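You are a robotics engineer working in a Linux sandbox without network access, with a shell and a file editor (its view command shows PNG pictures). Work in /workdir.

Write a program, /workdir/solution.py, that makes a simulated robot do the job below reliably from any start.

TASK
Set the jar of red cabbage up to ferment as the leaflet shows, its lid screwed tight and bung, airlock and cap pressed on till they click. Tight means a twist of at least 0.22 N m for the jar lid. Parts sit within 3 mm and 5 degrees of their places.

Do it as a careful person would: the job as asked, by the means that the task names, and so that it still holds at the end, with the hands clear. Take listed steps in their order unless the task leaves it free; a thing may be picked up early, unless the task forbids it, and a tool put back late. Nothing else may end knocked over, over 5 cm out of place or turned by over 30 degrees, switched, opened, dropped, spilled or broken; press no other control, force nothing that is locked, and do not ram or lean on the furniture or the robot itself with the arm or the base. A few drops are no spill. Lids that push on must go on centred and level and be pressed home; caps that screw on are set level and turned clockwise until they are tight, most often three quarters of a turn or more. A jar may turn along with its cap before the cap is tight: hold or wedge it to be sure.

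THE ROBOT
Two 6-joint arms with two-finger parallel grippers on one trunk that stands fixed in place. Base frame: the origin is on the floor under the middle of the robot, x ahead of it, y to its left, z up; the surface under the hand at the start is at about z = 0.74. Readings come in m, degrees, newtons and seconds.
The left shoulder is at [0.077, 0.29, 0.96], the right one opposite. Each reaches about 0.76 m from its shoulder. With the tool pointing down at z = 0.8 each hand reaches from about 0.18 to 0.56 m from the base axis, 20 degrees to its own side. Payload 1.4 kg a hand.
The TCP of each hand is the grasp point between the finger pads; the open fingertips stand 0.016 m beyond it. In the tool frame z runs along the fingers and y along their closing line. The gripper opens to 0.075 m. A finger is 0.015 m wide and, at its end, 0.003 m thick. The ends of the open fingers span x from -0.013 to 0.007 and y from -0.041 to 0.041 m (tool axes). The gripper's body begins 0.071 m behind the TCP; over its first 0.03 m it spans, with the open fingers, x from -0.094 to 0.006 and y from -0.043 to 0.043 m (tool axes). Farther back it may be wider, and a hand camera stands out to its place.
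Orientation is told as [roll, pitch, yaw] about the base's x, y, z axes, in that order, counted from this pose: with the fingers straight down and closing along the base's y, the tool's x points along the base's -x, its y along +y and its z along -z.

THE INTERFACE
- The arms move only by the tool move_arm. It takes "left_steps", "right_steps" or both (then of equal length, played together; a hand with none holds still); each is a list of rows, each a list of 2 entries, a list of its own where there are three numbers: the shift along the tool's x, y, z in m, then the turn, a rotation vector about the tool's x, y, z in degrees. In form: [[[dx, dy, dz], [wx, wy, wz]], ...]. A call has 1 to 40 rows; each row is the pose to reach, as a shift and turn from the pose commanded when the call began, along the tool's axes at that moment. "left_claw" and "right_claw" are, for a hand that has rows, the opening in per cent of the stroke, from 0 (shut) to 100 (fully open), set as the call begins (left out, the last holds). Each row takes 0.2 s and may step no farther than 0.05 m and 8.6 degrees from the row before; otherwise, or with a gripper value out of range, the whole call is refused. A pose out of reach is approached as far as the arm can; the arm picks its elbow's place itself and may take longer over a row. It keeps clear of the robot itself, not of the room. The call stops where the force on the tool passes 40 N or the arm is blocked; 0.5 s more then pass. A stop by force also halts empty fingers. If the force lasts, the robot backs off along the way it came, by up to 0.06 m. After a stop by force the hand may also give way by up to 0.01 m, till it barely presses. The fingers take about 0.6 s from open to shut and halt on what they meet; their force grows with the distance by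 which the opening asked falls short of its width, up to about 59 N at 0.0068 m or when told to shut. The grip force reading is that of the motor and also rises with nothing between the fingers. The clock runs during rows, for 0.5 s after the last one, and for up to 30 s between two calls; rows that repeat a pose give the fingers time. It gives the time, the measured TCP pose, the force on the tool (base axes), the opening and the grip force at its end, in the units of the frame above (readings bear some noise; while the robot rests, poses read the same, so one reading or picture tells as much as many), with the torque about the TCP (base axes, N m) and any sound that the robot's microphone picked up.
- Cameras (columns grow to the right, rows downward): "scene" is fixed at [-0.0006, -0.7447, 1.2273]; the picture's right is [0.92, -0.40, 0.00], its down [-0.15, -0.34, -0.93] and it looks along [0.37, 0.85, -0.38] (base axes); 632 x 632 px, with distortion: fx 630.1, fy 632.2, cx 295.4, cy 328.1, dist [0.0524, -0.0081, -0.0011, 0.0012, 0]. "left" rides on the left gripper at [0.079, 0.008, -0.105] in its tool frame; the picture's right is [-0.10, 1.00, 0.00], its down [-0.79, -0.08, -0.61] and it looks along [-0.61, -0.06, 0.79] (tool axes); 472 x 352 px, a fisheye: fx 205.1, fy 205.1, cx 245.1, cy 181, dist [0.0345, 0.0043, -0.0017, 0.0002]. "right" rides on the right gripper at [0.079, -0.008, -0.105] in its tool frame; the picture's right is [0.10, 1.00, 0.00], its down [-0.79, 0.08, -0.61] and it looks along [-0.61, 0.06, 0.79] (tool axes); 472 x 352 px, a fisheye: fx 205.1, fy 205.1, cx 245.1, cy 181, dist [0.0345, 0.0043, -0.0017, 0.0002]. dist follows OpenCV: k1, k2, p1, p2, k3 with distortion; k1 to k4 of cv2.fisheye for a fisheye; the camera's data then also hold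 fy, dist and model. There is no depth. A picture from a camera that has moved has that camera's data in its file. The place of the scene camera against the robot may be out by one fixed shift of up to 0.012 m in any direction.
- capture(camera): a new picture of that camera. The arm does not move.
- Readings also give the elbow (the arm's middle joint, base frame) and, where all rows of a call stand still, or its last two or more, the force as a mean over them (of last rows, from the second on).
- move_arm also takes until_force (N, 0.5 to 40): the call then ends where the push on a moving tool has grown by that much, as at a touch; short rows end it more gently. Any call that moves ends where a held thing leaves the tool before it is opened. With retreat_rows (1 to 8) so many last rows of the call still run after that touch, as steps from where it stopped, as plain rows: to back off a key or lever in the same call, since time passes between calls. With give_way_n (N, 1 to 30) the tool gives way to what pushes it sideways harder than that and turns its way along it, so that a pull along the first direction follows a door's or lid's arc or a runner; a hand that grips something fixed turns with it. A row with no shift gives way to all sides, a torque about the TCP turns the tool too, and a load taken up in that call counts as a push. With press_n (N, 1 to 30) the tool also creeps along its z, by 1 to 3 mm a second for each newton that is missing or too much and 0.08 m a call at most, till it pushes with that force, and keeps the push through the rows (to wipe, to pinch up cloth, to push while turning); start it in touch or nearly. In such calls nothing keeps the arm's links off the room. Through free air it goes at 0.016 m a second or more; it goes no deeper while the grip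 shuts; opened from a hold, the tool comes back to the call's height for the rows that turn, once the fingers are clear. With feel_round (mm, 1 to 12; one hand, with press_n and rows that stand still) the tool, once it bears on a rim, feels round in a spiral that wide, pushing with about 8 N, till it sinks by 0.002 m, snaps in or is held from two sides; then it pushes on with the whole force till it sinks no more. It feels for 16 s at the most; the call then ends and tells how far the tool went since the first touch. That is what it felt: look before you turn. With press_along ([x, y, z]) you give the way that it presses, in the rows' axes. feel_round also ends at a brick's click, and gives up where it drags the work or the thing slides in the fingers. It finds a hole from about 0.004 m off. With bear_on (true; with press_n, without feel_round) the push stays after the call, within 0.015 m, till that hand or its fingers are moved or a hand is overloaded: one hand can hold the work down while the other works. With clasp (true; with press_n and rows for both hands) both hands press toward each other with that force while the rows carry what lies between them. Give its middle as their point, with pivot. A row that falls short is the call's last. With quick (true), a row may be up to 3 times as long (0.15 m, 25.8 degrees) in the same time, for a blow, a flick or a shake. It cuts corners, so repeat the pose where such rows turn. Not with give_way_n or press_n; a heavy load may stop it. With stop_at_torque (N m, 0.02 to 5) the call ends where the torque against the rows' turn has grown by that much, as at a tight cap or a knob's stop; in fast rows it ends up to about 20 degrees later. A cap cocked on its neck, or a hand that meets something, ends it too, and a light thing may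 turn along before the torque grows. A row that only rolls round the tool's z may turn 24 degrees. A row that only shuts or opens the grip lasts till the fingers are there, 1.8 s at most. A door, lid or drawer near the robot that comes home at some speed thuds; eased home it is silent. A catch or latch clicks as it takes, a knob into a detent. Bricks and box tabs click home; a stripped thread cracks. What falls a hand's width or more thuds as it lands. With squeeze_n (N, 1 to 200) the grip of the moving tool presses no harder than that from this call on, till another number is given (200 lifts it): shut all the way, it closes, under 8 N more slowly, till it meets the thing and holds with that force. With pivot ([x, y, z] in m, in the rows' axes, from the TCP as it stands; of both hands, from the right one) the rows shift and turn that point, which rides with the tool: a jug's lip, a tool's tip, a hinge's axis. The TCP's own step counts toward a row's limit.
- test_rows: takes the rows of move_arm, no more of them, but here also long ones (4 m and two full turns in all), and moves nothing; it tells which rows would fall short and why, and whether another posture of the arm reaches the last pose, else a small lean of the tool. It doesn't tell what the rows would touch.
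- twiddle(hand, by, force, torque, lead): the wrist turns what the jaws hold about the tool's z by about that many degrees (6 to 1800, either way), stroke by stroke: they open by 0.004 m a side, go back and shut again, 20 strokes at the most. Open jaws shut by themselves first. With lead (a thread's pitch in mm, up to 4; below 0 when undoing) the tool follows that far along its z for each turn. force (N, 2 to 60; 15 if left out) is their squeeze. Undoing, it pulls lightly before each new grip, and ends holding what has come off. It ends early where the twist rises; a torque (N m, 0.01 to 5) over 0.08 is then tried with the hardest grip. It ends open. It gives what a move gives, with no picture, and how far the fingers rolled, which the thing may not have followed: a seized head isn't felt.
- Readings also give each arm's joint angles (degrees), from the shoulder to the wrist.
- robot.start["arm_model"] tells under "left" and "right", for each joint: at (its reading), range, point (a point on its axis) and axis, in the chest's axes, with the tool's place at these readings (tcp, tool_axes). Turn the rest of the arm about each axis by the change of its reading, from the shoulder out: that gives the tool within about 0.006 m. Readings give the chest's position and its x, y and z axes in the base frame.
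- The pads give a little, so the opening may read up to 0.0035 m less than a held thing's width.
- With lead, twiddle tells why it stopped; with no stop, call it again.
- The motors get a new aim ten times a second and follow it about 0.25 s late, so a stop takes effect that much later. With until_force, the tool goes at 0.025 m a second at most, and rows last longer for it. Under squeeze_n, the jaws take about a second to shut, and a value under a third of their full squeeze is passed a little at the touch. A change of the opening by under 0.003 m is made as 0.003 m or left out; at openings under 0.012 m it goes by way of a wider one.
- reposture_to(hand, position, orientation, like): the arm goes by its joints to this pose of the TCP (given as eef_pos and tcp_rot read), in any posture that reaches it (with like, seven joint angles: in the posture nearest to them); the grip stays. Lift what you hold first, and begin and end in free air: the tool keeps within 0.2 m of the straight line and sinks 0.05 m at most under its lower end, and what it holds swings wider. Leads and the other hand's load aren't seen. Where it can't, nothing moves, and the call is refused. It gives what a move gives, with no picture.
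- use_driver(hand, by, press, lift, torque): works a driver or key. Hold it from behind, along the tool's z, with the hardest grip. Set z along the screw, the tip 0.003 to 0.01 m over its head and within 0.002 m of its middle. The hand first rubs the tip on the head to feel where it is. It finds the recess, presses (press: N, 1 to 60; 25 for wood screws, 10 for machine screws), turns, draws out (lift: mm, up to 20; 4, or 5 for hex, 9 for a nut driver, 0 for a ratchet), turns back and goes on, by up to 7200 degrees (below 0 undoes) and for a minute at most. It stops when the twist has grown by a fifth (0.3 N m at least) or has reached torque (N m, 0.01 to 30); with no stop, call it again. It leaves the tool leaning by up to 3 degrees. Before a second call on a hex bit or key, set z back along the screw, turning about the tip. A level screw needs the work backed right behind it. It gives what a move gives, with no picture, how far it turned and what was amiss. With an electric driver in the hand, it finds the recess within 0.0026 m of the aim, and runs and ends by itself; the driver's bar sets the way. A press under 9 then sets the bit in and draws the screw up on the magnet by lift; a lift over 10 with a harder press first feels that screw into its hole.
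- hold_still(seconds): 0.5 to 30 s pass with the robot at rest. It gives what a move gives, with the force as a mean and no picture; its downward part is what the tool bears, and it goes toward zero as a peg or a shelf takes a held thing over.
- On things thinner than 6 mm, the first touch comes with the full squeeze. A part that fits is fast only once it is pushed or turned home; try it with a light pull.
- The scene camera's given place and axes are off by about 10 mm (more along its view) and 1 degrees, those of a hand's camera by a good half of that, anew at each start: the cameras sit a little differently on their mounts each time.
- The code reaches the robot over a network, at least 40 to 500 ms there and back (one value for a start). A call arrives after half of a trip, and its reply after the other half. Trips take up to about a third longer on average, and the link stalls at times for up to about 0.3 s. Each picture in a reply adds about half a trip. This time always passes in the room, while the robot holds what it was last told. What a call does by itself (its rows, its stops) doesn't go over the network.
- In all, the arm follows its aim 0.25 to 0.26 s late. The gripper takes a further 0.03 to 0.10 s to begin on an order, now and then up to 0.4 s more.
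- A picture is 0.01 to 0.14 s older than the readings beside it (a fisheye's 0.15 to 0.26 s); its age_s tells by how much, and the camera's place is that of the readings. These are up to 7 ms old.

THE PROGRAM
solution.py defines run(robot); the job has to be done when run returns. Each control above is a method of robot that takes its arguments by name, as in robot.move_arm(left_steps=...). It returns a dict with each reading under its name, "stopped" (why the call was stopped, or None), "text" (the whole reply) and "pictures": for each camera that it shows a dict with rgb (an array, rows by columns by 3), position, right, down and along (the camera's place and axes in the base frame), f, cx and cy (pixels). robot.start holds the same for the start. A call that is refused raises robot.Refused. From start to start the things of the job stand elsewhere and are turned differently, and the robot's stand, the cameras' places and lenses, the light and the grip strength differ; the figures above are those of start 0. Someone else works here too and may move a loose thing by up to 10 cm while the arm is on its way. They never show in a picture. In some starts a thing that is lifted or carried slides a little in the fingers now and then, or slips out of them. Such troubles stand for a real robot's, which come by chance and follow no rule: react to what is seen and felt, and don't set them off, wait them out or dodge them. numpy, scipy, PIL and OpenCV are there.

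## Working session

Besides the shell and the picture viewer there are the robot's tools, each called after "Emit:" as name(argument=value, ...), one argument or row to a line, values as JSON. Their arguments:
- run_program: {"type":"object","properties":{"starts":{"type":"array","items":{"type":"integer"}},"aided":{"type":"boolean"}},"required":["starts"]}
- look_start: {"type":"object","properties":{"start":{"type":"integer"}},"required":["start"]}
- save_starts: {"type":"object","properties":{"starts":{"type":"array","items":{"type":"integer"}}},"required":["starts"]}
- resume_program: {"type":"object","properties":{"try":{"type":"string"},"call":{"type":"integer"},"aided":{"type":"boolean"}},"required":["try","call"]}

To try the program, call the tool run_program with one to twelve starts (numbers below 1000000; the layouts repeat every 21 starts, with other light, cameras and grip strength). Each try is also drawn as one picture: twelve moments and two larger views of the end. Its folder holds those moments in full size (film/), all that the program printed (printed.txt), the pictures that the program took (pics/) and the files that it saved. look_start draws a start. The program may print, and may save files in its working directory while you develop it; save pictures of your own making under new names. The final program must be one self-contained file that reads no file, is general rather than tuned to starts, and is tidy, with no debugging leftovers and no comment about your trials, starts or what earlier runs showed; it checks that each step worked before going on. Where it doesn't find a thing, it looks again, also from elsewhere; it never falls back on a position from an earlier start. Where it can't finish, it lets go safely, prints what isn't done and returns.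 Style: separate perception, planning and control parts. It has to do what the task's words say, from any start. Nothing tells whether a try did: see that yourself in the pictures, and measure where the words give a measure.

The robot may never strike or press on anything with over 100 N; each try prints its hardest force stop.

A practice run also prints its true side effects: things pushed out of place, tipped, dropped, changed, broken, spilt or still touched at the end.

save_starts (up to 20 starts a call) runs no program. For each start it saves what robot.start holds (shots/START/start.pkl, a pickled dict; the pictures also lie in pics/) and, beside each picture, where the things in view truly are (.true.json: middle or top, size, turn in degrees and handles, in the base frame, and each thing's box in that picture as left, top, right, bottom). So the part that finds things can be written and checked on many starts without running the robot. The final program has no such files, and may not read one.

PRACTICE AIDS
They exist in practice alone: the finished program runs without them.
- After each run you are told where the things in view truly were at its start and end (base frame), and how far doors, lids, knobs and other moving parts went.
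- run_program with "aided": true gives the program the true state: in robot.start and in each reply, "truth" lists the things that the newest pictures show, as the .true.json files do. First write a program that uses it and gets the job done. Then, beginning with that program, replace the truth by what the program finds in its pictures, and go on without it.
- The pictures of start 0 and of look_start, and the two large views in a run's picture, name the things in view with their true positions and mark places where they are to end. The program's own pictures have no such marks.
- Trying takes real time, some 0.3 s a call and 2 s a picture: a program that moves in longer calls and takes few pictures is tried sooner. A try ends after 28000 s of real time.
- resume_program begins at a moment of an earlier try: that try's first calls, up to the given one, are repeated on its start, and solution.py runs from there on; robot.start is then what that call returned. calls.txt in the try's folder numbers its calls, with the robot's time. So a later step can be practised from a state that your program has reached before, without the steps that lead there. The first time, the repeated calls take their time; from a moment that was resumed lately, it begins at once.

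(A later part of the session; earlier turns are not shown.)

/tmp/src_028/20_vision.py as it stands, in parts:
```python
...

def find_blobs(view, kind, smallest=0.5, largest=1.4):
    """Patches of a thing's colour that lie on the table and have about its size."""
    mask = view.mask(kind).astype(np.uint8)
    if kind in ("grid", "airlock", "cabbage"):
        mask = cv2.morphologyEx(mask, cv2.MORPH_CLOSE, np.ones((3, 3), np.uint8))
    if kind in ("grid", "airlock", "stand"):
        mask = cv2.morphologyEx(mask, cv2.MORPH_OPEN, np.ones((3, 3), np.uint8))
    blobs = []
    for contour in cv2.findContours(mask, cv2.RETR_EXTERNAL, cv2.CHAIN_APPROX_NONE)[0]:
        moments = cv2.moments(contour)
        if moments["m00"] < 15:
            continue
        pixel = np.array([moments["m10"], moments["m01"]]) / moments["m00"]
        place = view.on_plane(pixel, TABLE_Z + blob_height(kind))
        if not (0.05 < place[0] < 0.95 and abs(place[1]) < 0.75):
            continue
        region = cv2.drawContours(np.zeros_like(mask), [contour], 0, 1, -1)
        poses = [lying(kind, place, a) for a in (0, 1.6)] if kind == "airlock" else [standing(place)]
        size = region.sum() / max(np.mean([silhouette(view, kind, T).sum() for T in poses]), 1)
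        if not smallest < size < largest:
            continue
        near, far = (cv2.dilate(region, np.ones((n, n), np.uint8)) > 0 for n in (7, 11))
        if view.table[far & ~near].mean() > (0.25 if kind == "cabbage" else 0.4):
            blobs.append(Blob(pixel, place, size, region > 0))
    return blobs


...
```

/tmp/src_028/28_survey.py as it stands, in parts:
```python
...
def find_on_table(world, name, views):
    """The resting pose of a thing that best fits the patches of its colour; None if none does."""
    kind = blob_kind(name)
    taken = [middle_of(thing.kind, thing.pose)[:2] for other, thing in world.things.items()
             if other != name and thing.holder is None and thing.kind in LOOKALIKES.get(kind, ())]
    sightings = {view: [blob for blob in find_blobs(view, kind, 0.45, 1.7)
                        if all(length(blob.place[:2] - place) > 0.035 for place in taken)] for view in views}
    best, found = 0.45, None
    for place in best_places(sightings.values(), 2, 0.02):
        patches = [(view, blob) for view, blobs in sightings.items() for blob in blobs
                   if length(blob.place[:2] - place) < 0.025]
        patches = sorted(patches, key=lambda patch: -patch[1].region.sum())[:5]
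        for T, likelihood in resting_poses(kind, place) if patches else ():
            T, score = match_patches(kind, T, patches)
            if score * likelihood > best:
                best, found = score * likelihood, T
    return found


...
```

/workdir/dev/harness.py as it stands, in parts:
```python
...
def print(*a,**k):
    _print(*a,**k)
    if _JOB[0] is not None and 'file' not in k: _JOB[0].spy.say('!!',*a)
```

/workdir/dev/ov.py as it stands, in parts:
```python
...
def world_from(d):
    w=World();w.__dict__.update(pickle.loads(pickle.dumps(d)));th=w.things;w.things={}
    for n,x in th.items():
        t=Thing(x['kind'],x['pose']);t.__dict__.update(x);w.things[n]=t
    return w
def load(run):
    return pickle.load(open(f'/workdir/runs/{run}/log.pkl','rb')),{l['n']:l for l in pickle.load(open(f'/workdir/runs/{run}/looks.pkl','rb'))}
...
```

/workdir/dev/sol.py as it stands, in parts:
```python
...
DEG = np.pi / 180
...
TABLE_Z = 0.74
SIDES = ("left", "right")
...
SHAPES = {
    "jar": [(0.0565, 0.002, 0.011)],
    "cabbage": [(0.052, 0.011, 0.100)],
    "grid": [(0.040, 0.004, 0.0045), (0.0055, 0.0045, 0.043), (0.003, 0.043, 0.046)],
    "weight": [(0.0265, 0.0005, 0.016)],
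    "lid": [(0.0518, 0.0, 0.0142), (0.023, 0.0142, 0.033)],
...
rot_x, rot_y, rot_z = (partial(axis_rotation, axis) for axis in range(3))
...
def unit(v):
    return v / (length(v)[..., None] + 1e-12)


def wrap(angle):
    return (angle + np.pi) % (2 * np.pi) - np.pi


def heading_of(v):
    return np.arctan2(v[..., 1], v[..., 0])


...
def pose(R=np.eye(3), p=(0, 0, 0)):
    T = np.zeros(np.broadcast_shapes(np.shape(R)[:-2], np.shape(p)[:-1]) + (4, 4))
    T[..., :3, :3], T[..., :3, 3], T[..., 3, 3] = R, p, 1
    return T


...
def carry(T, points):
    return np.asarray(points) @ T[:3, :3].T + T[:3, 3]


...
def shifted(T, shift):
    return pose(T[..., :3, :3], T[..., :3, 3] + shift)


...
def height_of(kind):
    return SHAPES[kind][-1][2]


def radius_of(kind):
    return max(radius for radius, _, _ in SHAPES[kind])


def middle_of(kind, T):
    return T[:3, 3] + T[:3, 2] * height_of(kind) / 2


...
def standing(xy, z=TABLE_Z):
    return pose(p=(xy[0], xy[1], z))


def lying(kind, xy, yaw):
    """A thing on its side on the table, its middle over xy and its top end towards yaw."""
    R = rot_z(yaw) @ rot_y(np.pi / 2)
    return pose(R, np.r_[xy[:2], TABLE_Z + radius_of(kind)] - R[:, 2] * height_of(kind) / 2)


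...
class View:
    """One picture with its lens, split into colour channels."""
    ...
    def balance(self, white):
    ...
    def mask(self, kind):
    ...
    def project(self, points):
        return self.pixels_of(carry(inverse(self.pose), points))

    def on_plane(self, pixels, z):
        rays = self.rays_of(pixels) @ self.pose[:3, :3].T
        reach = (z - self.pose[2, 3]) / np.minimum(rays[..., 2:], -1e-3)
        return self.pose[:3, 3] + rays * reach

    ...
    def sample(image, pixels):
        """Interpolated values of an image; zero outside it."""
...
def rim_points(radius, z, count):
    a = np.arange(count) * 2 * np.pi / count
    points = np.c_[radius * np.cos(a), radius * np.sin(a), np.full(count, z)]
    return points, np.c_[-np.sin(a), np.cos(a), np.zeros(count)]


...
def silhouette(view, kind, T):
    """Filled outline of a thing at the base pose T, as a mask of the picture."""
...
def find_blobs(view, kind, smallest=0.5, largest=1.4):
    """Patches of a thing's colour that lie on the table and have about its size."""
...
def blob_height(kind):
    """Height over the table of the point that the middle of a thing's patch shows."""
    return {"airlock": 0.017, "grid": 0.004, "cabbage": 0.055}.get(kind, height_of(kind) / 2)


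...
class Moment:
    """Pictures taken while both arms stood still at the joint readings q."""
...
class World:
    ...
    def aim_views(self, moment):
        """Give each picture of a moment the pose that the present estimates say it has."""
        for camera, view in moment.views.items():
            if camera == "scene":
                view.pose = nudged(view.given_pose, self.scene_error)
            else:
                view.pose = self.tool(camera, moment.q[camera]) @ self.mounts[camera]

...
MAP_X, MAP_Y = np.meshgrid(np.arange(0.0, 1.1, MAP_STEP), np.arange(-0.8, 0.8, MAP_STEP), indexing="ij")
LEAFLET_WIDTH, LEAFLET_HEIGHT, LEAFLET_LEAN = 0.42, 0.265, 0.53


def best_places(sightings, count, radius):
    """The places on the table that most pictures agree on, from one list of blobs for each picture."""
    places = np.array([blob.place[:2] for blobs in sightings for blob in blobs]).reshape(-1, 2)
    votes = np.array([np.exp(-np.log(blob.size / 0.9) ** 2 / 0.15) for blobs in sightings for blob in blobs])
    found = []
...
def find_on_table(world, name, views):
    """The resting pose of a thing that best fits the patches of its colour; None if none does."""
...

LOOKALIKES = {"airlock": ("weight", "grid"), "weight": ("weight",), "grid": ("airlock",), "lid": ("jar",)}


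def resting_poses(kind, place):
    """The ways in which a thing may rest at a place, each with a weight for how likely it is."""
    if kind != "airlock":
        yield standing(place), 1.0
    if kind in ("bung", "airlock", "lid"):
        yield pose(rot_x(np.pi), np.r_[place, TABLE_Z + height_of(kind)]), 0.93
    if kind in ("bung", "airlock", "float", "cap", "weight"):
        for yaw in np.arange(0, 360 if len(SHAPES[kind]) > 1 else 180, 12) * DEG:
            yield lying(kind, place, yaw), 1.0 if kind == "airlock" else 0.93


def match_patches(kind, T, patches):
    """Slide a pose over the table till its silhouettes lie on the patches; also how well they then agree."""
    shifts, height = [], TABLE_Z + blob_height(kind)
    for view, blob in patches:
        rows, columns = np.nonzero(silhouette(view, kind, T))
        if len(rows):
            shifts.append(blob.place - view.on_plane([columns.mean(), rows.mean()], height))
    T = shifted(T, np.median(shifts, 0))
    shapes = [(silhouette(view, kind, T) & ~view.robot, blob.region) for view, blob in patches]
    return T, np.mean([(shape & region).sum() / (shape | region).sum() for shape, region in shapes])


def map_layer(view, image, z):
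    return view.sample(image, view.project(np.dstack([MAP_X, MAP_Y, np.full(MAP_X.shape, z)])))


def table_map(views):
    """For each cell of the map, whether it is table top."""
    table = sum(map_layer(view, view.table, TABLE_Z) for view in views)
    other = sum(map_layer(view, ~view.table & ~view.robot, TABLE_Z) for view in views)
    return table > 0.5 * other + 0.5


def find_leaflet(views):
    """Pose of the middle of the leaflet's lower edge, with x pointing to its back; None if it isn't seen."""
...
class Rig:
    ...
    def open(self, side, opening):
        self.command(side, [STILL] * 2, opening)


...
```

View /workdir/pics/m.png

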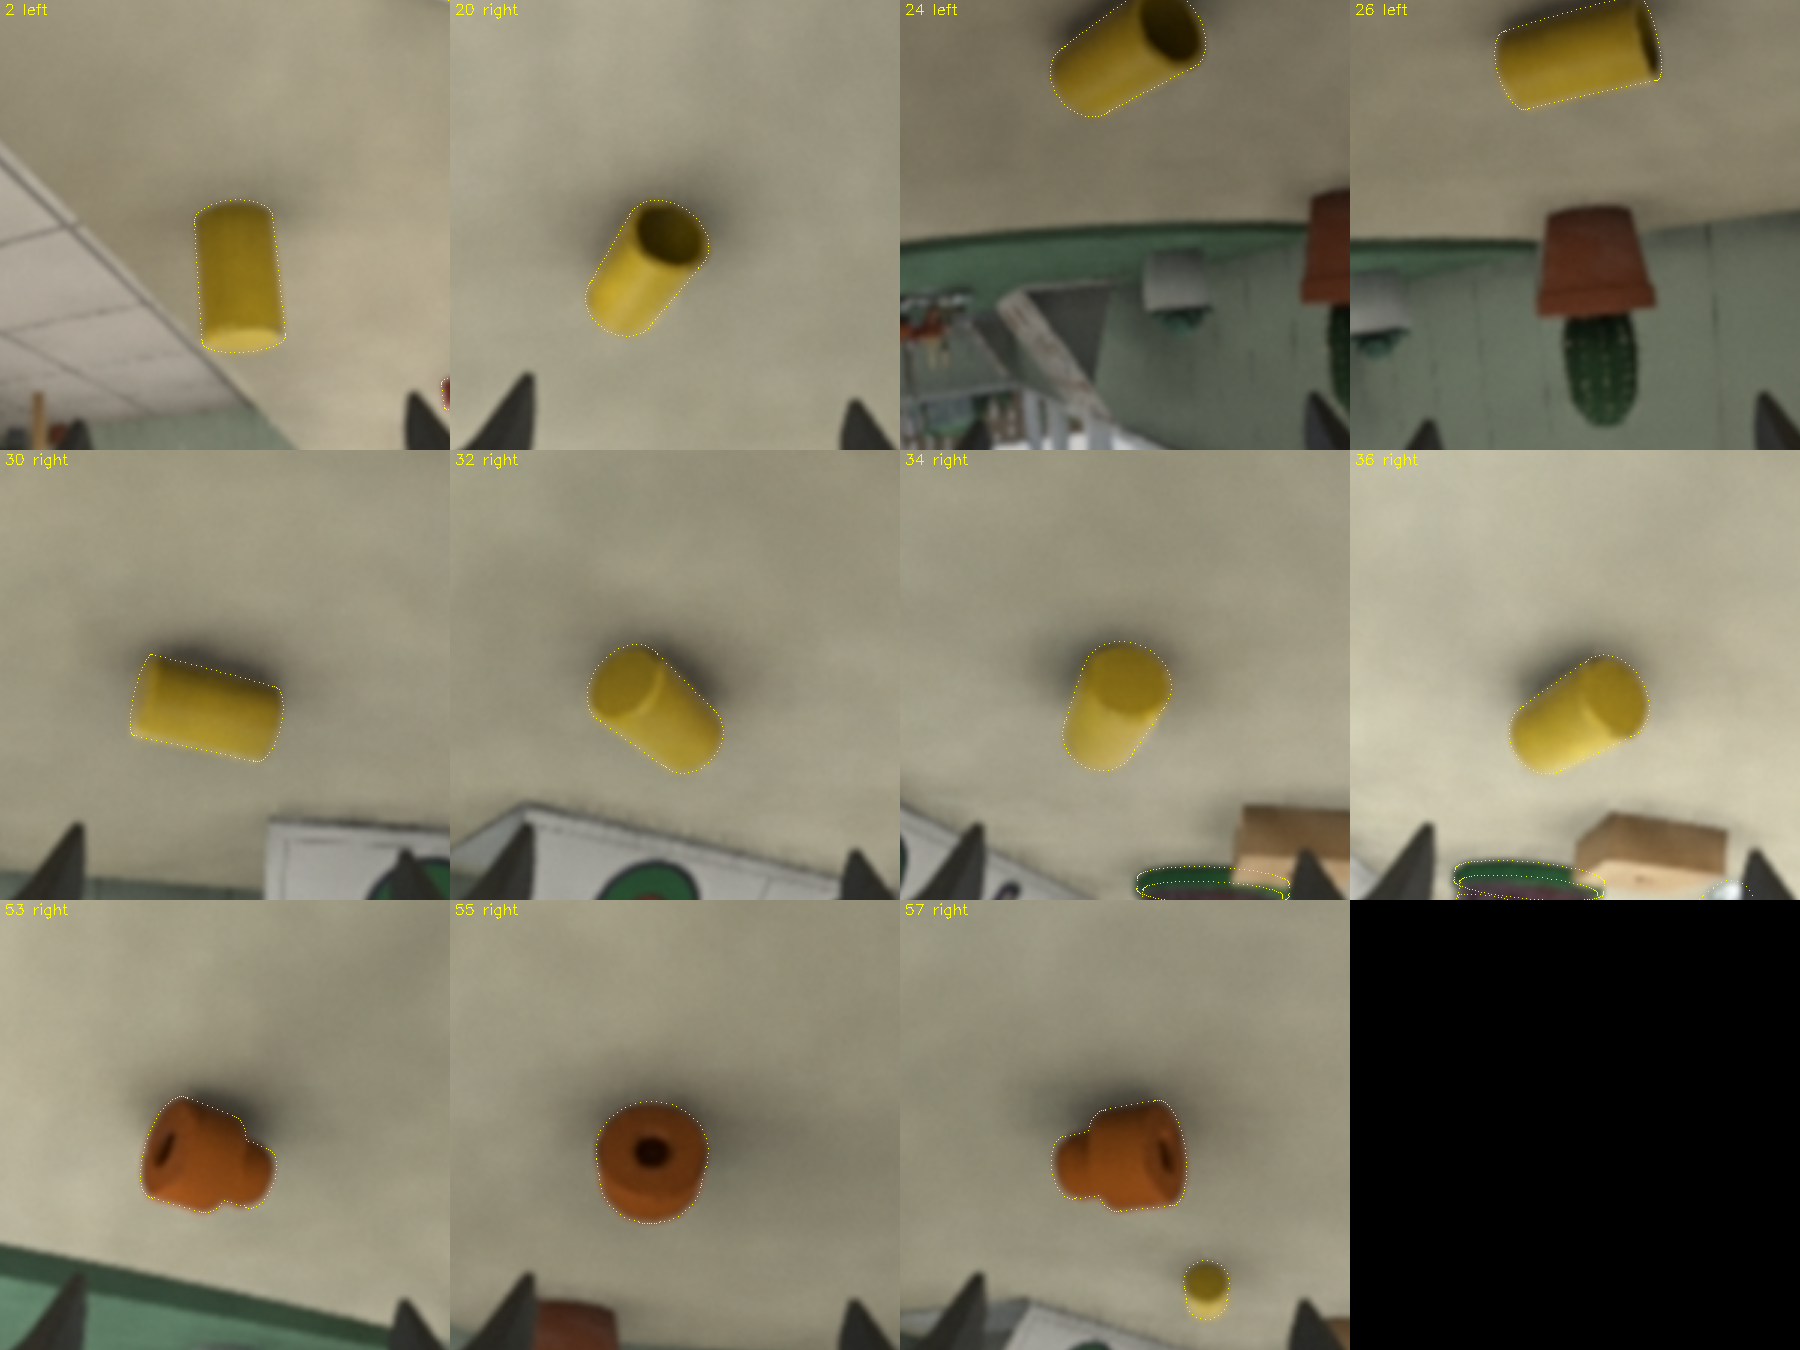

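```bash
cd /workdir; python3 - <<'E'
p='src/28_survey.py';s=open(p).read()
a=s.index('LOOKALIKES = ');b=s.index('def map_layer')
s=s[:a]+'''def resting_poses(kind, place):
    """The ways in which a thing may rest at a place, each with a weight for how likely it is."""
    if kind != "airlock":
        yield standing(place), 1.0
    if kind in TOPPLING + ("airlock",):
        yield pose(rot_x(np.pi), np.r_[place, TABLE_Z + height_of(kind)]), 0.97
        for yaw, lean in product(np.arange(0, 360, 12) * DEG, (0, BUNG_LEAN) if kind == "bung" else (0,)):
            yield lying(kind, place, yaw, lean), 1.0 if kind == "airlock" else 0.98


def match_patches(kind, T, patches):
    """Slide a pose over the table till its silhouettes lie on the patches; also how well they then agree."""
    shifts, scores = [], []
    for view, blob in patches:
        rows, columns = np.nonzero(silhouette(view, kind, T))
        pixel = [columns.mean(), rows.mean()] if len(rows) else blob.pixel
        shifts.append(blob.place - view.on_plane(pixel, TABLE_Z + blob_height(kind)))
    for (view, blob), shift in zip(patches, shifts):
        moved = shifted(T, shift if kind in TOPPLING else np.median(shifts, 0))
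        shape = silhouette(view, kind, moved) & ~view.robot
        scores.append((shape & blob.region).sum() / (shape | blob.region).sum())
        if kind == "float":
            scores[-1] += 0.1 * open_end_support(view, moved, blob.region)
    return shifted(T, np.median(shifts, 0)), np.average(scores, weights=[blob.region.sum() for _, blob in patches])


def open_end_support(view, T, region):
    """How well a picture bears out that the float at T is open at its bottom, where it then looks dark."""
    facing = unit(view.pose[:3, 3] - middle_of("float", T)) @ T[:3, 2]
    end = carry(T, rim_points(radius_of("float") / 3, height_of("float") * (facing > 0), 8)[0])
    shade = view.sample(view.light, view.project(end)).mean() / np.percentile(view.light[region], 65)
    return facing * (shade - 0.6 - 0.3 * abs(T[2, 2]))


'''+s[b:]
s=s.replace('''LEAFLET_WIDTH, LEAFLET_HEIGHT, LEAFLET_LEAN = 0.42, 0.265, 0.53
''','''LEAFLET_WIDTH, LEAFLET_HEIGHT, LEAFLET_LEAN = 0.42, 0.265, 0.53
# The things whose patches may be taken for those of another.
LOOKALIKES = {"airlock": ("weight", "grid"), "weight": ("weight",), "grid": ("airlock",), "lid": ("jar",)}
# The parts that fall over when pushed or dropped. The bung may then lean on its narrow end.
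TOPPLING = ("bung", "float")
BUNG_LEAN = 20 * DEG
''')
open(p,'w').write(s)
p='src/10_geometry.py';s=open(p).read()
a=s.index('def lying')
s=s[:a]+'''def lying(kind, xy, yaw, lean=0.0):
    """A thing on its side on the table, its middle over xy, its top end towards yaw and raised by lean."""
    R = rot_z(yaw) @ rot_y(np.pi / 2 - lean)
    height = max(radius * np.cos(lean) - bottom * np.sin(lean) for radius, bottom, _ in SHAPES[kind])
    return pose(R, np.r_[xy[:2] - R[:2, 2] * height_of(kind) / 2, TABLE_Z + height])


'''
open(p,'w').write(s)
E
python3 dev/build.py; cat > dev/t_rest.py <<'E'
import sys,time;sys.path.insert(0,'/workdir/dev')
from ov import *
import sol
def views_of(run,ns,ref):
    log,looks=load(run);w=world_from(looks[ref]['after']);ev=pickle.load(open(f'/workdir/runs/{run}/events.pkl','rb'));vs=[]
    ms={m['n']:m for e in ev if e[0]=='observe' for m in e[2]}
    w.play={s:np.zeros(6) for s in SIDES}
    for n in ns:
        l=ms[n];c=l['cams'][-1];v=View(log[n][2]['pictures'][c]);v.balance(l['white'][c]);w.aim_views(Moment(l['q'],{c:v}));vs.append(v)
    return w,vs
def show(run,name,ns,ref,note):
    w,vs=views_of(run,ns,ref);res=[];mp=sol.match_patches
    def spy(k,T,p):
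        r=mp(k,T,p);res.append((r[1],round(np.arccos(T[2,2])/DEG),round(heading_of(T[:2,2])/DEG),len(p)));return r
    sol.match_patches=spy;t=time.time();T=find_on_table(w,name,vs);sol.match_patches=mp
    best={}
    for s,tl,y,n in sorted(res): best[tl]=(round(s,3),y,n)
    opp=T is not None and [round(s,3) for s,tl,y,n in res if tl==90 and abs(wrap(y*DEG-heading_of(T[:2,2])-np.pi))<0.1]
    print(run,name,ns[:3],note,'->',T is not None and (round(np.arccos(T[2,2])/DEG),middle_of(name,T)),best,'opp',opp,'%.1fs'%(time.time()-t))
if __name__=='__main__':
    show('028_start9','bung',[335,337,339,341,344,346,348,350],330,'far lying')
    show('028_start9','bung',[330,353,355],330,'close lying')
    show('028_start9','bung',[369,371,373,375,377,380,382,384,386,388],364,'far leaning')
    show('028_start9','bung',[364,391,393],364,'close leaning')
    show('028_start9','float',[335,337,339,341,344,346,348,350],330,'far upright')
    show('028_start9','float',[330,353,355],330,'close upright')
    for ns in ([20,24,26],[26,30,32],[30,32,34],[32,34,36],[26,30],[24,30,34]): show('029_start0','float',ns,36,'lying')
    show('029_start0','bung',[53,55,57],57,'lying')
    show('029_start0','bung',[53,55],57,'lying')
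E
python3 dev/t_rest.py
```

```text
028_start9 bung [335, 337, 339] far lying -> (0, array([ 0.33, -0.2 ,  0.76])) {90: (np.float64(0.743), 84, 5), 70: (np.float64(0.76), 84, 5), 0: (np.float64(0.748), 0, 5), 180: (np.float64(0.768), -90, 5)} opp [np.float64(0.661)] 0.4s
028_start9 bung [330, 353, 355] close lying -> (90, array([ 0.34, -0.21,  0.75])) {70: (np.float64(0.914), 96, 3), 90: (np.float64(0.918), 84, 3), 180: (np.float64(0.719), -90, 3), 0: (np.float64(0.746), 0, 3)} opp [np.float64(0.827)] 0.2s
028_start9 bung [369, 371, 373] far leaning -> (70, array([ 0.36, -0.23,  0.75])) {70: (np.float64(0.717), 36, 4), 90: (np.float64(0.693), 36, 4), 0: (np.float64(0.698), 0, 4), 180: (np.float64(0.701), -90, 4)} opp [np.float64(0.646)] 0.3s
028_start9 bung [364, 391, 393] close leaning -> (70, array([ 0.36, -0.24,  0.75])) {0: (np.float64(0.653), 0, 3), 70: (np.float64(0.923), 24, 3), 90: (np.float64(0.849), 12, 3), 180: (np.float64(0.705), -90, 3)} opp [np.float64(0.701)] 0.2s
028_start9 float [335, 337, 339] far upright -> (0, array([ 0.4 , -0.09,  0.76])) {90: (np.float64(0.586), -120, 5), 180: (np.float64(0.705), -90, 5), 0: (np.float64(0.727), 0, 5)} opp [np.float64(0.506)] 0.2s
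028_start9 float [330, 353, 355] close upright -> (0, array([ 0.4 , -0.1 ,  0.76])) {90: (np.float64(0.625), 156, 2), 180: (np.float64(0.897), -90, 2), 0: (np.float64(0.967), 0, 2)} opp [np.float64(0.594)] 0.1s
029_start0 float [20, 24, 26] lying -> (90, array([ 0.54, -0.23,  0.75])) {180: (np.float64(0.441), -90, 3), 90: (np.float64(0.873), -108, 3), 0: (np.float64(0.478), 0, 3)} opp [np.float64(0.837)] 0.1s
029_start0 float [26, 30, 32] lying -> (90, array([ 0.54, -0.23,  0.75])) {180: (np.float64(0.388), -90, 3), 0: (np.float64(0.426), 0, 3), 90: (np.float64(0.835), -120, 3)} opp [np.float64(0.814)] 0.1s
029_start0 float [30, 32, 34] lying -> False {} opp False 0.0s
029_start0 float [32, 34, 36] lying -> False {} opp False 0.0s
029_start0 float [26, 30] lying -> False {} opp False 0.0s
029_start0 float [24, 30, 34] lying -> False {} opp False 0.0s
029_start0 bung [53, 55, 57] lying -> (90, array([ 0.51, -0.38,  0.75])) {0: (np.float64(0.66), 0, 3), 180: (np.float64(0.66), -90, 3), 70: (np.float64(0.784), 180, 3), 90: (np.float64(0.811), 180, 3)} opp [np.float64(0.736)] 0.2s
029_start0 bung [53, 55] lying -> (90, array([ 0.51, -0.38,  0.75])) {0: (np.float64(0.656), 0, 2), 70: (np.float64(0.805), 180, 2), 180: (np.float64(0.676), -90, 2), 90: (np.float64(0.811), -168, 2)} opp [np.float64(0.736)] 0.1s
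```

```bash
cd /workdir; cat > /tmp/a.py <<'E'
import sys;sys.path.insert(0,'/workdir/dev')
from t_rest import *
w,vs=views_of('029_start0',[20,24,26,30,32,34,36,53,55,57],36);ims=[]
for v,k in zip(vs,['float']*7+['bung']*3):
    im=v.rgb[...,::-1].copy();m=v.mask(k);im2=im.copy();im2[m]=(255,0,255)
    bl=find_blobs(v,k,0.1,9);print([(round(b.size,2),b.place[:2]) for b in bl])
    ims.append(cv2.resize(np.vstack([im[10:150,190:310],im2[10:150,190:310]]),None,fx=3,fy=3,interpolation=cv2.INTER_NEAREST))
cv2.imwrite('pics/m.png',np.vstack([np.hstack(ims[:5]),np.hstack(ims[5:])]))
E
python3 /tmp/a.py
```

```text
[(np.float64(0.67), array([ 0.54, -0.22]))]
[(np.float64(0.65), array([ 0.53, -0.21]))]
[(np.float64(0.7), array([ 0.53, -0.22]))]
[(np.float64(0.65), array([ 0.52, -0.23]))]
[(np.float64(0.61), array([ 0.53, -0.24]))]
[(np.float64(0.49), array([ 0.54, -0.25]))]
[(np.float64(0.58), array([ 0.54, -0.25]))]
[(np.float64(0.77), array([ 0.51, -0.38]))]
[(np.float64(0.69), array([ 0.5 , -0.38]))]
[(np.float64(0.77), array([ 0.51, -0.39]))]
```

View /workdir/pics/m.png

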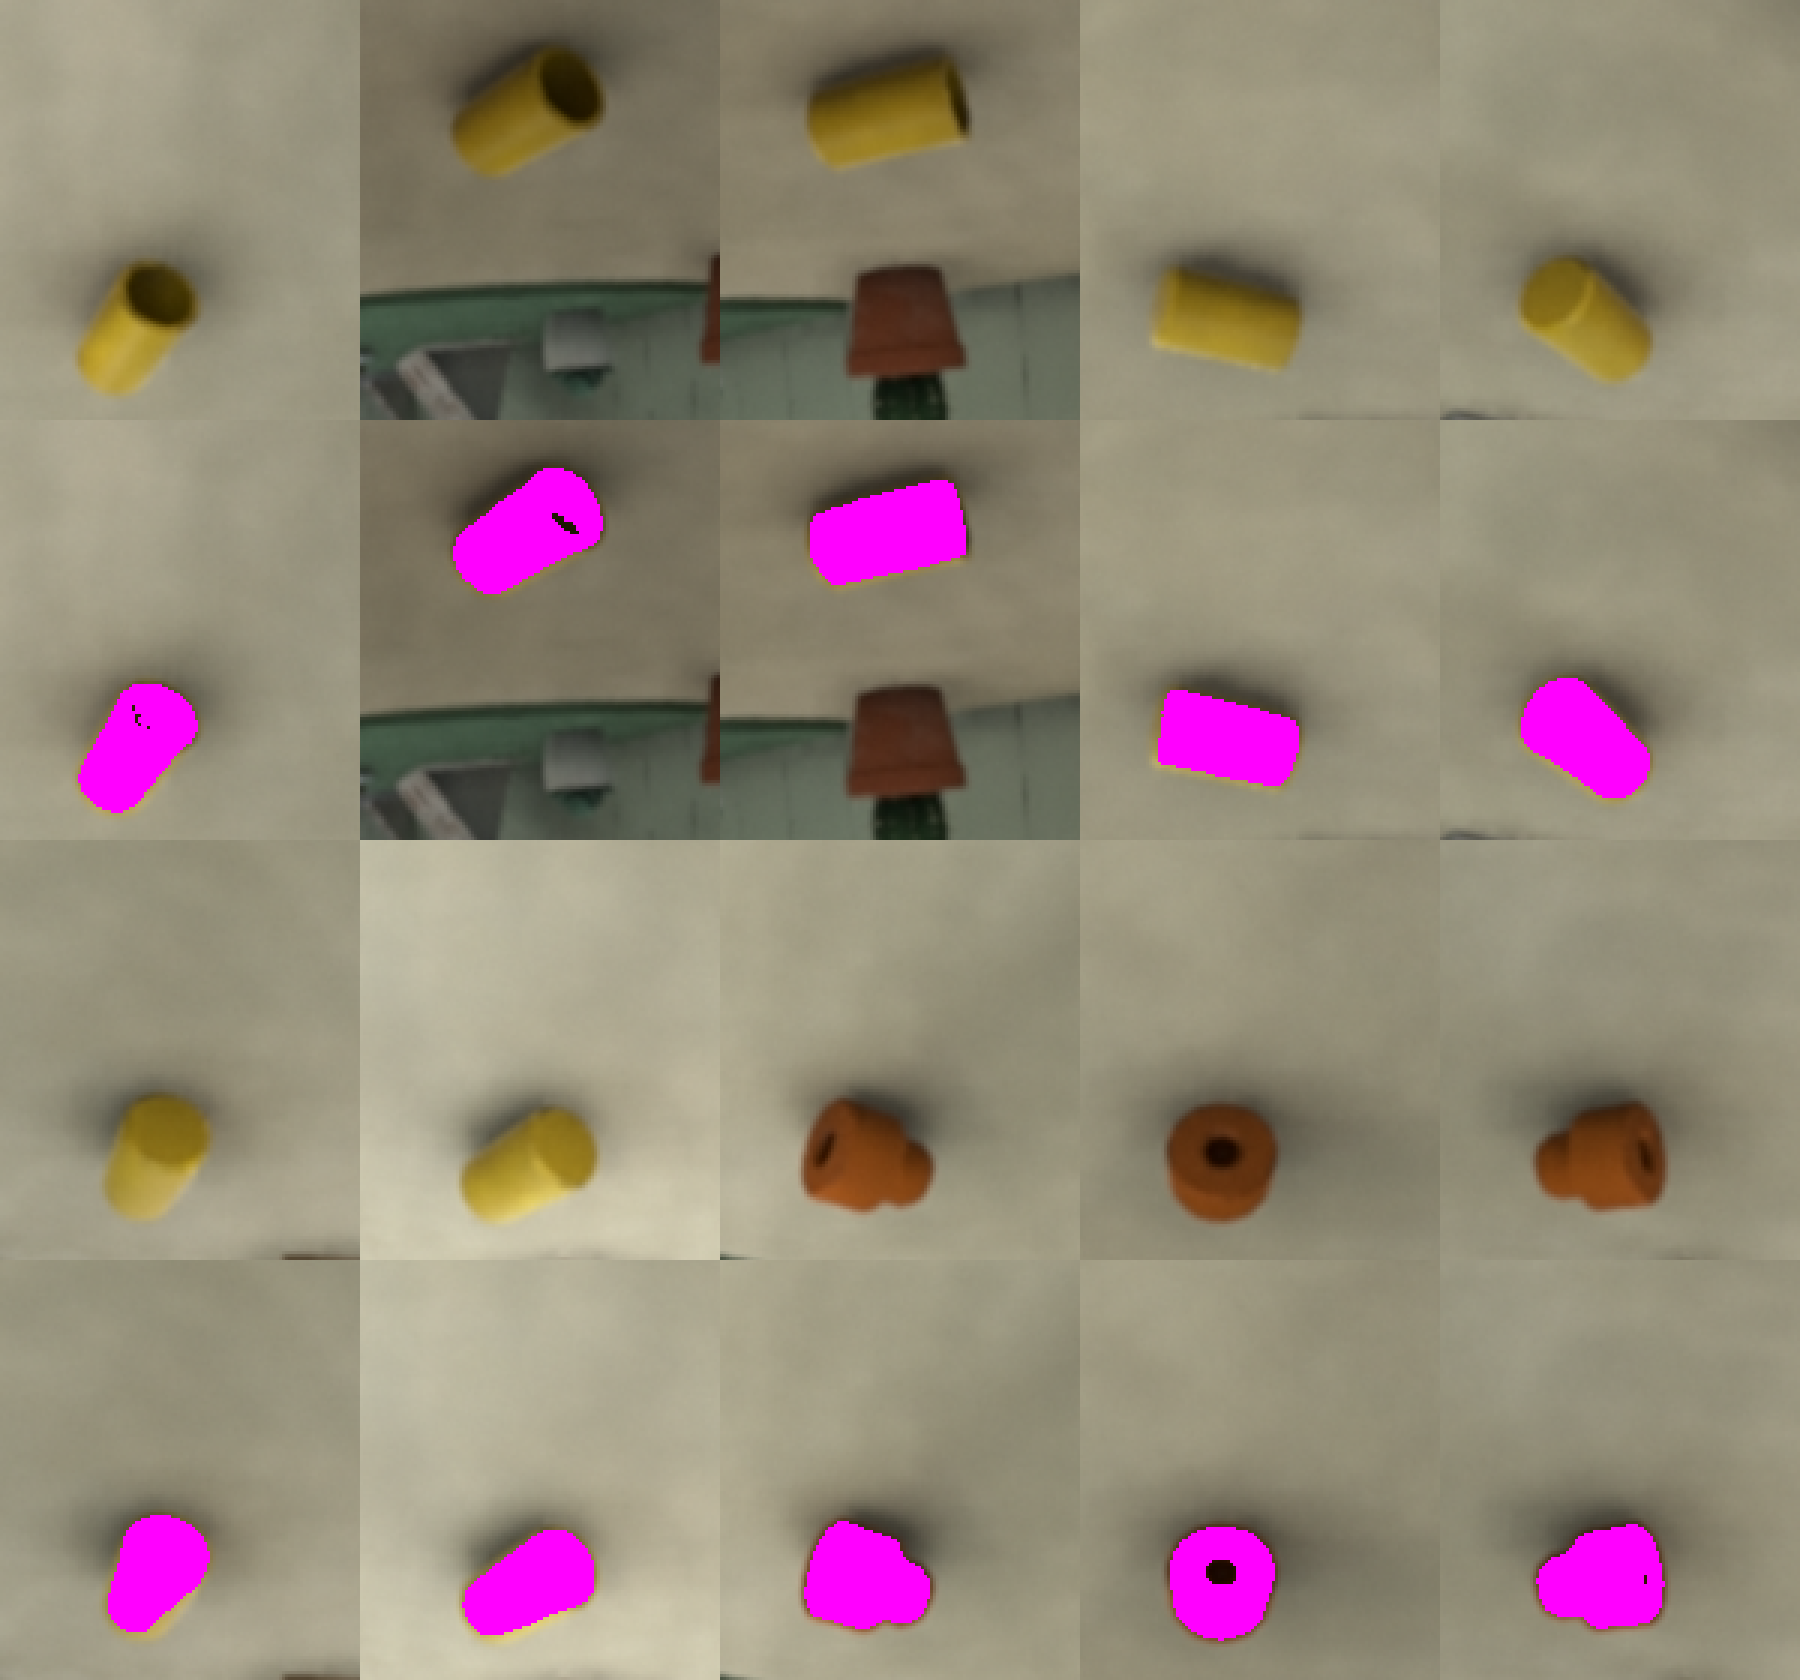

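```bash
cd /workdir; python3 - <<'E'
p='src/20_vision.py';s=open(p).read()
s=s.replace('''        poses = [lying(kind, place, a) for a in (0, 1.6)] if kind == "airlock" else [standing(place)]
        size = region.sum() / max(np.mean([silhouette(view, kind, T).sum() for T in poses]), 1)
''','''        poses = [lying(kind, place, yaw) for yaw in (0, 1.6)] if toppled or kind == "airlock" else [standing(place)]
        size = region.sum() / max(np.mean([silhouette(view, kind, T).sum() for T in poses]), 1)
''').replace('''def find_blobs(view, kind, smallest=0.5, largest=1.4):
    """Patches of a thing's colour that lie on the table and have about its size."""''','''def find_blobs(view, kind, smallest=0.5, largest=1.4, toppled=False):
    """Patches of a thing's colour that lie on the table and have about its size, standing or toppled."""''')
open(p,'w').write(s)
p='src/28_survey.py';s=open(p).read()
s=s.replace("find_blobs(view, kind, 0.45, 1.7)\n","find_blobs(view, kind, 0.45, 1.7, kind in TOPPLING)\n")
s=s.replace('''        shape = silhouette(view, kind, moved) & ~view.robot
        scores.append((shape & blob.region).sum() / (shape | blob.region).sum())
''','''        shape = (cv2.erode(silhouette(view, kind, moved).astype(np.uint8), CROSS) > 0) & ~view.robot
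        scores.append((shape & blob.region).sum() / (shape | blob.region).sum())
''')
s=s.replace("BUNG_LEAN = 20 * DEG\n","BUNG_LEAN = 20 * DEG\nCROSS = cv2.getStructuringElement(cv2.MORPH_CROSS, (3, 3))\n")
open(p,'w').write(s)
E
python3 dev/build.py; python3 dev/t_rest.py | sed 's/np.float64//g'; cat dev/t_survey.py
```

```text
028_start9 bung [335, 337, 339] far lying -> (90, array([ 0.34, -0.2 ,  0.75])) {90: ((0.887), 84, 5), 70: ((0.841), 84, 5), 180: ((0.792), -90, 5), 0: ((0.799), 0, 5)} opp [(0.704)] 0.4s
028_start9 bung [330, 353, 355] close lying -> (90, array([ 0.34, -0.21,  0.75])) {70: ((0.892), 96, 3), 90: ((0.963), 84, 3), 180: ((0.722), -90, 3), 0: ((0.766), 0, 3)} opp [(0.853)] 0.2s
028_start9 bung [369, 371, 373] far leaning -> (70, array([ 0.36, -0.23,  0.75])) {90: ((0.832), 36, 5), 70: ((0.853), 36, 5), 180: ((0.745), -90, 5), 0: ((0.754), 0, 5)} opp [(0.708)] 0.4s
028_start9 bung [364, 391, 393] close leaning -> (70, array([ 0.36, -0.24,  0.75])) {0: ((0.662), 0, 3), 70: ((0.953), 36, 3), 90: ((0.878), 0, 3), 180: ((0.696), -90, 3)} opp [(0.736)] 0.3s
028_start9 float [335, 337, 339] far upright -> (0, array([ 0.4 , -0.09,  0.76])) {90: ((0.656), -120, 5), 180: ((0.89), -90, 5), 0: ((0.913), 0, 5)} opp [(0.544)] 0.2s
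028_start9 float [330, 353, 355] close upright -> (0, array([ 0.4 , -0.1 ,  0.76])) {90: ((0.595), 156, 2), 180: ((0.927), -90, 2), 0: ((0.997), 0, 2)} opp [(0.567)] 0.1s
029_start0 float [20, 24, 26] lying -> (90, array([ 0.54, -0.23,  0.75])) {180: ((0.446), -90, 3), 90: ((0.938), -108, 3), 0: ((0.482), 0, 3)} opp [(0.902)] 0.2s
029_start0 float [26, 30, 32] lying -> (90, array([ 0.54, -0.23,  0.75])) {180: ((0.386), -90, 3), 0: ((0.424), 0, 3), 90: ((0.901), -108, 3)} opp [(0.882)] 0.2s
029_start0 float [30, 32, 34] lying -> False {} opp False 0.0s
029_start0 float [32, 34, 36] lying -> False {} opp False 0.0s
029_start0 float [26, 30] lying -> (90, array([ 0.54, -0.23,  0.75])) {180: ((0.361), -90, 2), 0: ((0.396), 0, 2), 90: ((0.903), -108, 2)} opp [(0.885)] 0.1s
029_start0 float [24, 30, 34] lying -> False {} opp False 0.0s
029_start0 bung [53, 55, 57] lying -> (90, array([ 0.51, -0.38,  0.75])) {180: ((0.679), -90, 3), 0: ((0.682), 0, 3), 70: ((0.836), 180, 3), 90: ((0.888), 180, 3)} opp [(0.778)] 0.3s
029_start0 bung [53, 55] lying -> (90, array([ 0.51, -0.38,  0.75])) {70: ((0.86), 180, 2), 0: ((0.685), 0, 2), 180: ((0.702), -90, 2), 90: ((0.892), 180, 2)} opp [(0.8)] 0.2s
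import sys,pickle,time
sys.path.insert(0,'/workdir/dev')
from sol import *
from lay import truth
import kin
np.set_printoptions(precision=1,suppress=True,linewidth=190)
NM={'pickle weight':'weight','jar lid':'lid','rubber bung':'bung','airlock float':'float','airlock cap':'cap','pickling jar':'jar','pressing grid':'grid','airlock':'airlock','airlock stand':'stand','leaflet':'leaflet'}
def report(w,tr):
    A=[];B=[];N=[]
    for n,t in w.things.items():
        m=middle_of(t.kind,t.pose);c=[x for x in tr if NM[x['name']]==t.kind]
        if not c: continue
        c=min(c,key=lambda x:np.linalg.norm(np.array(x['centre'])[:2]-m[:2]));A.append(m[:2]);B.append(c['centre'][:2]);N.append(n)
        if n=='airlock': ay=(np.degrees(np.arctan2(t.pose[1,2],t.pose[0,2])),c['yaw'])
    A=np.array(A);B=np.array(B);k=np.array([n not in('stand','airlock') for n in N]);a=A[k].mean(0);b=B[k].mean(0);H=(A[k]-a).T@(B[k]-b);th=np.arctan2(H[0,1]-H[1,0],H[0,0]+H[1,1])
    E=((A-a)@rot_z(th)[:2,:2].T+b-B)*1000
    print(' gauge',(a-b)*1000,'%.2f'%np.degrees(th),' '.join(f'{n}{e}' for n,e in zip(N,E)),'ayaw %.0f'%((ay[0]-ay[1])%360))
if __name__=='__main__':
  for st in (0,9,15):
    s,log=pickle.load(open(f'runs/005_start{st}/log.pkl','rb'));t0=time.time()
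    w=World();ms=[]
    for l in log[::2]:
        v=View(l['pic']);v.balance(v.table_colour());ms.append(Moment({sd:solve_joints(sd,kin.read_pose(l['r'],sd)) for sd in SIDES},{l['side']:v}))
    for sd in SIDES:
        w.mounts[sd]=calibrate_mount([m.views[sd] for m in ms if sd in m.views][:4],0.075,inverse(kin.read_pose(s,sd))@View(s['pictures'][sd]).given_pose)
    print(st,build_map(w,ms),'%.1fs'%(time.time()-t0),w.leaflet[:2,3]*100,np.degrees(np.arctan2(w.leaflet[1,0],w.leaflet[0,0])));report(w,truth(st))
    for sd in SIDES: e=w.errors[sd];print('  ',e[:10]/DEG,e[10:16]/MM,e[16:]/DEG)
    res={}
    for m in ms:
        for (cam,n),L in m.seen.items():
            for k,e in L: res.setdefault(k,[]).append(edge_misfit(m.views[cam],e,inverse(m.views[cam].pose)@w.things[n].pose))
    print('  ',{k:'%d %.2f %.2f'%(len(v),np.median(np.concatenate(v)),np.median(np.abs(np.concatenate(v)))) for k,v in res.items()})
```

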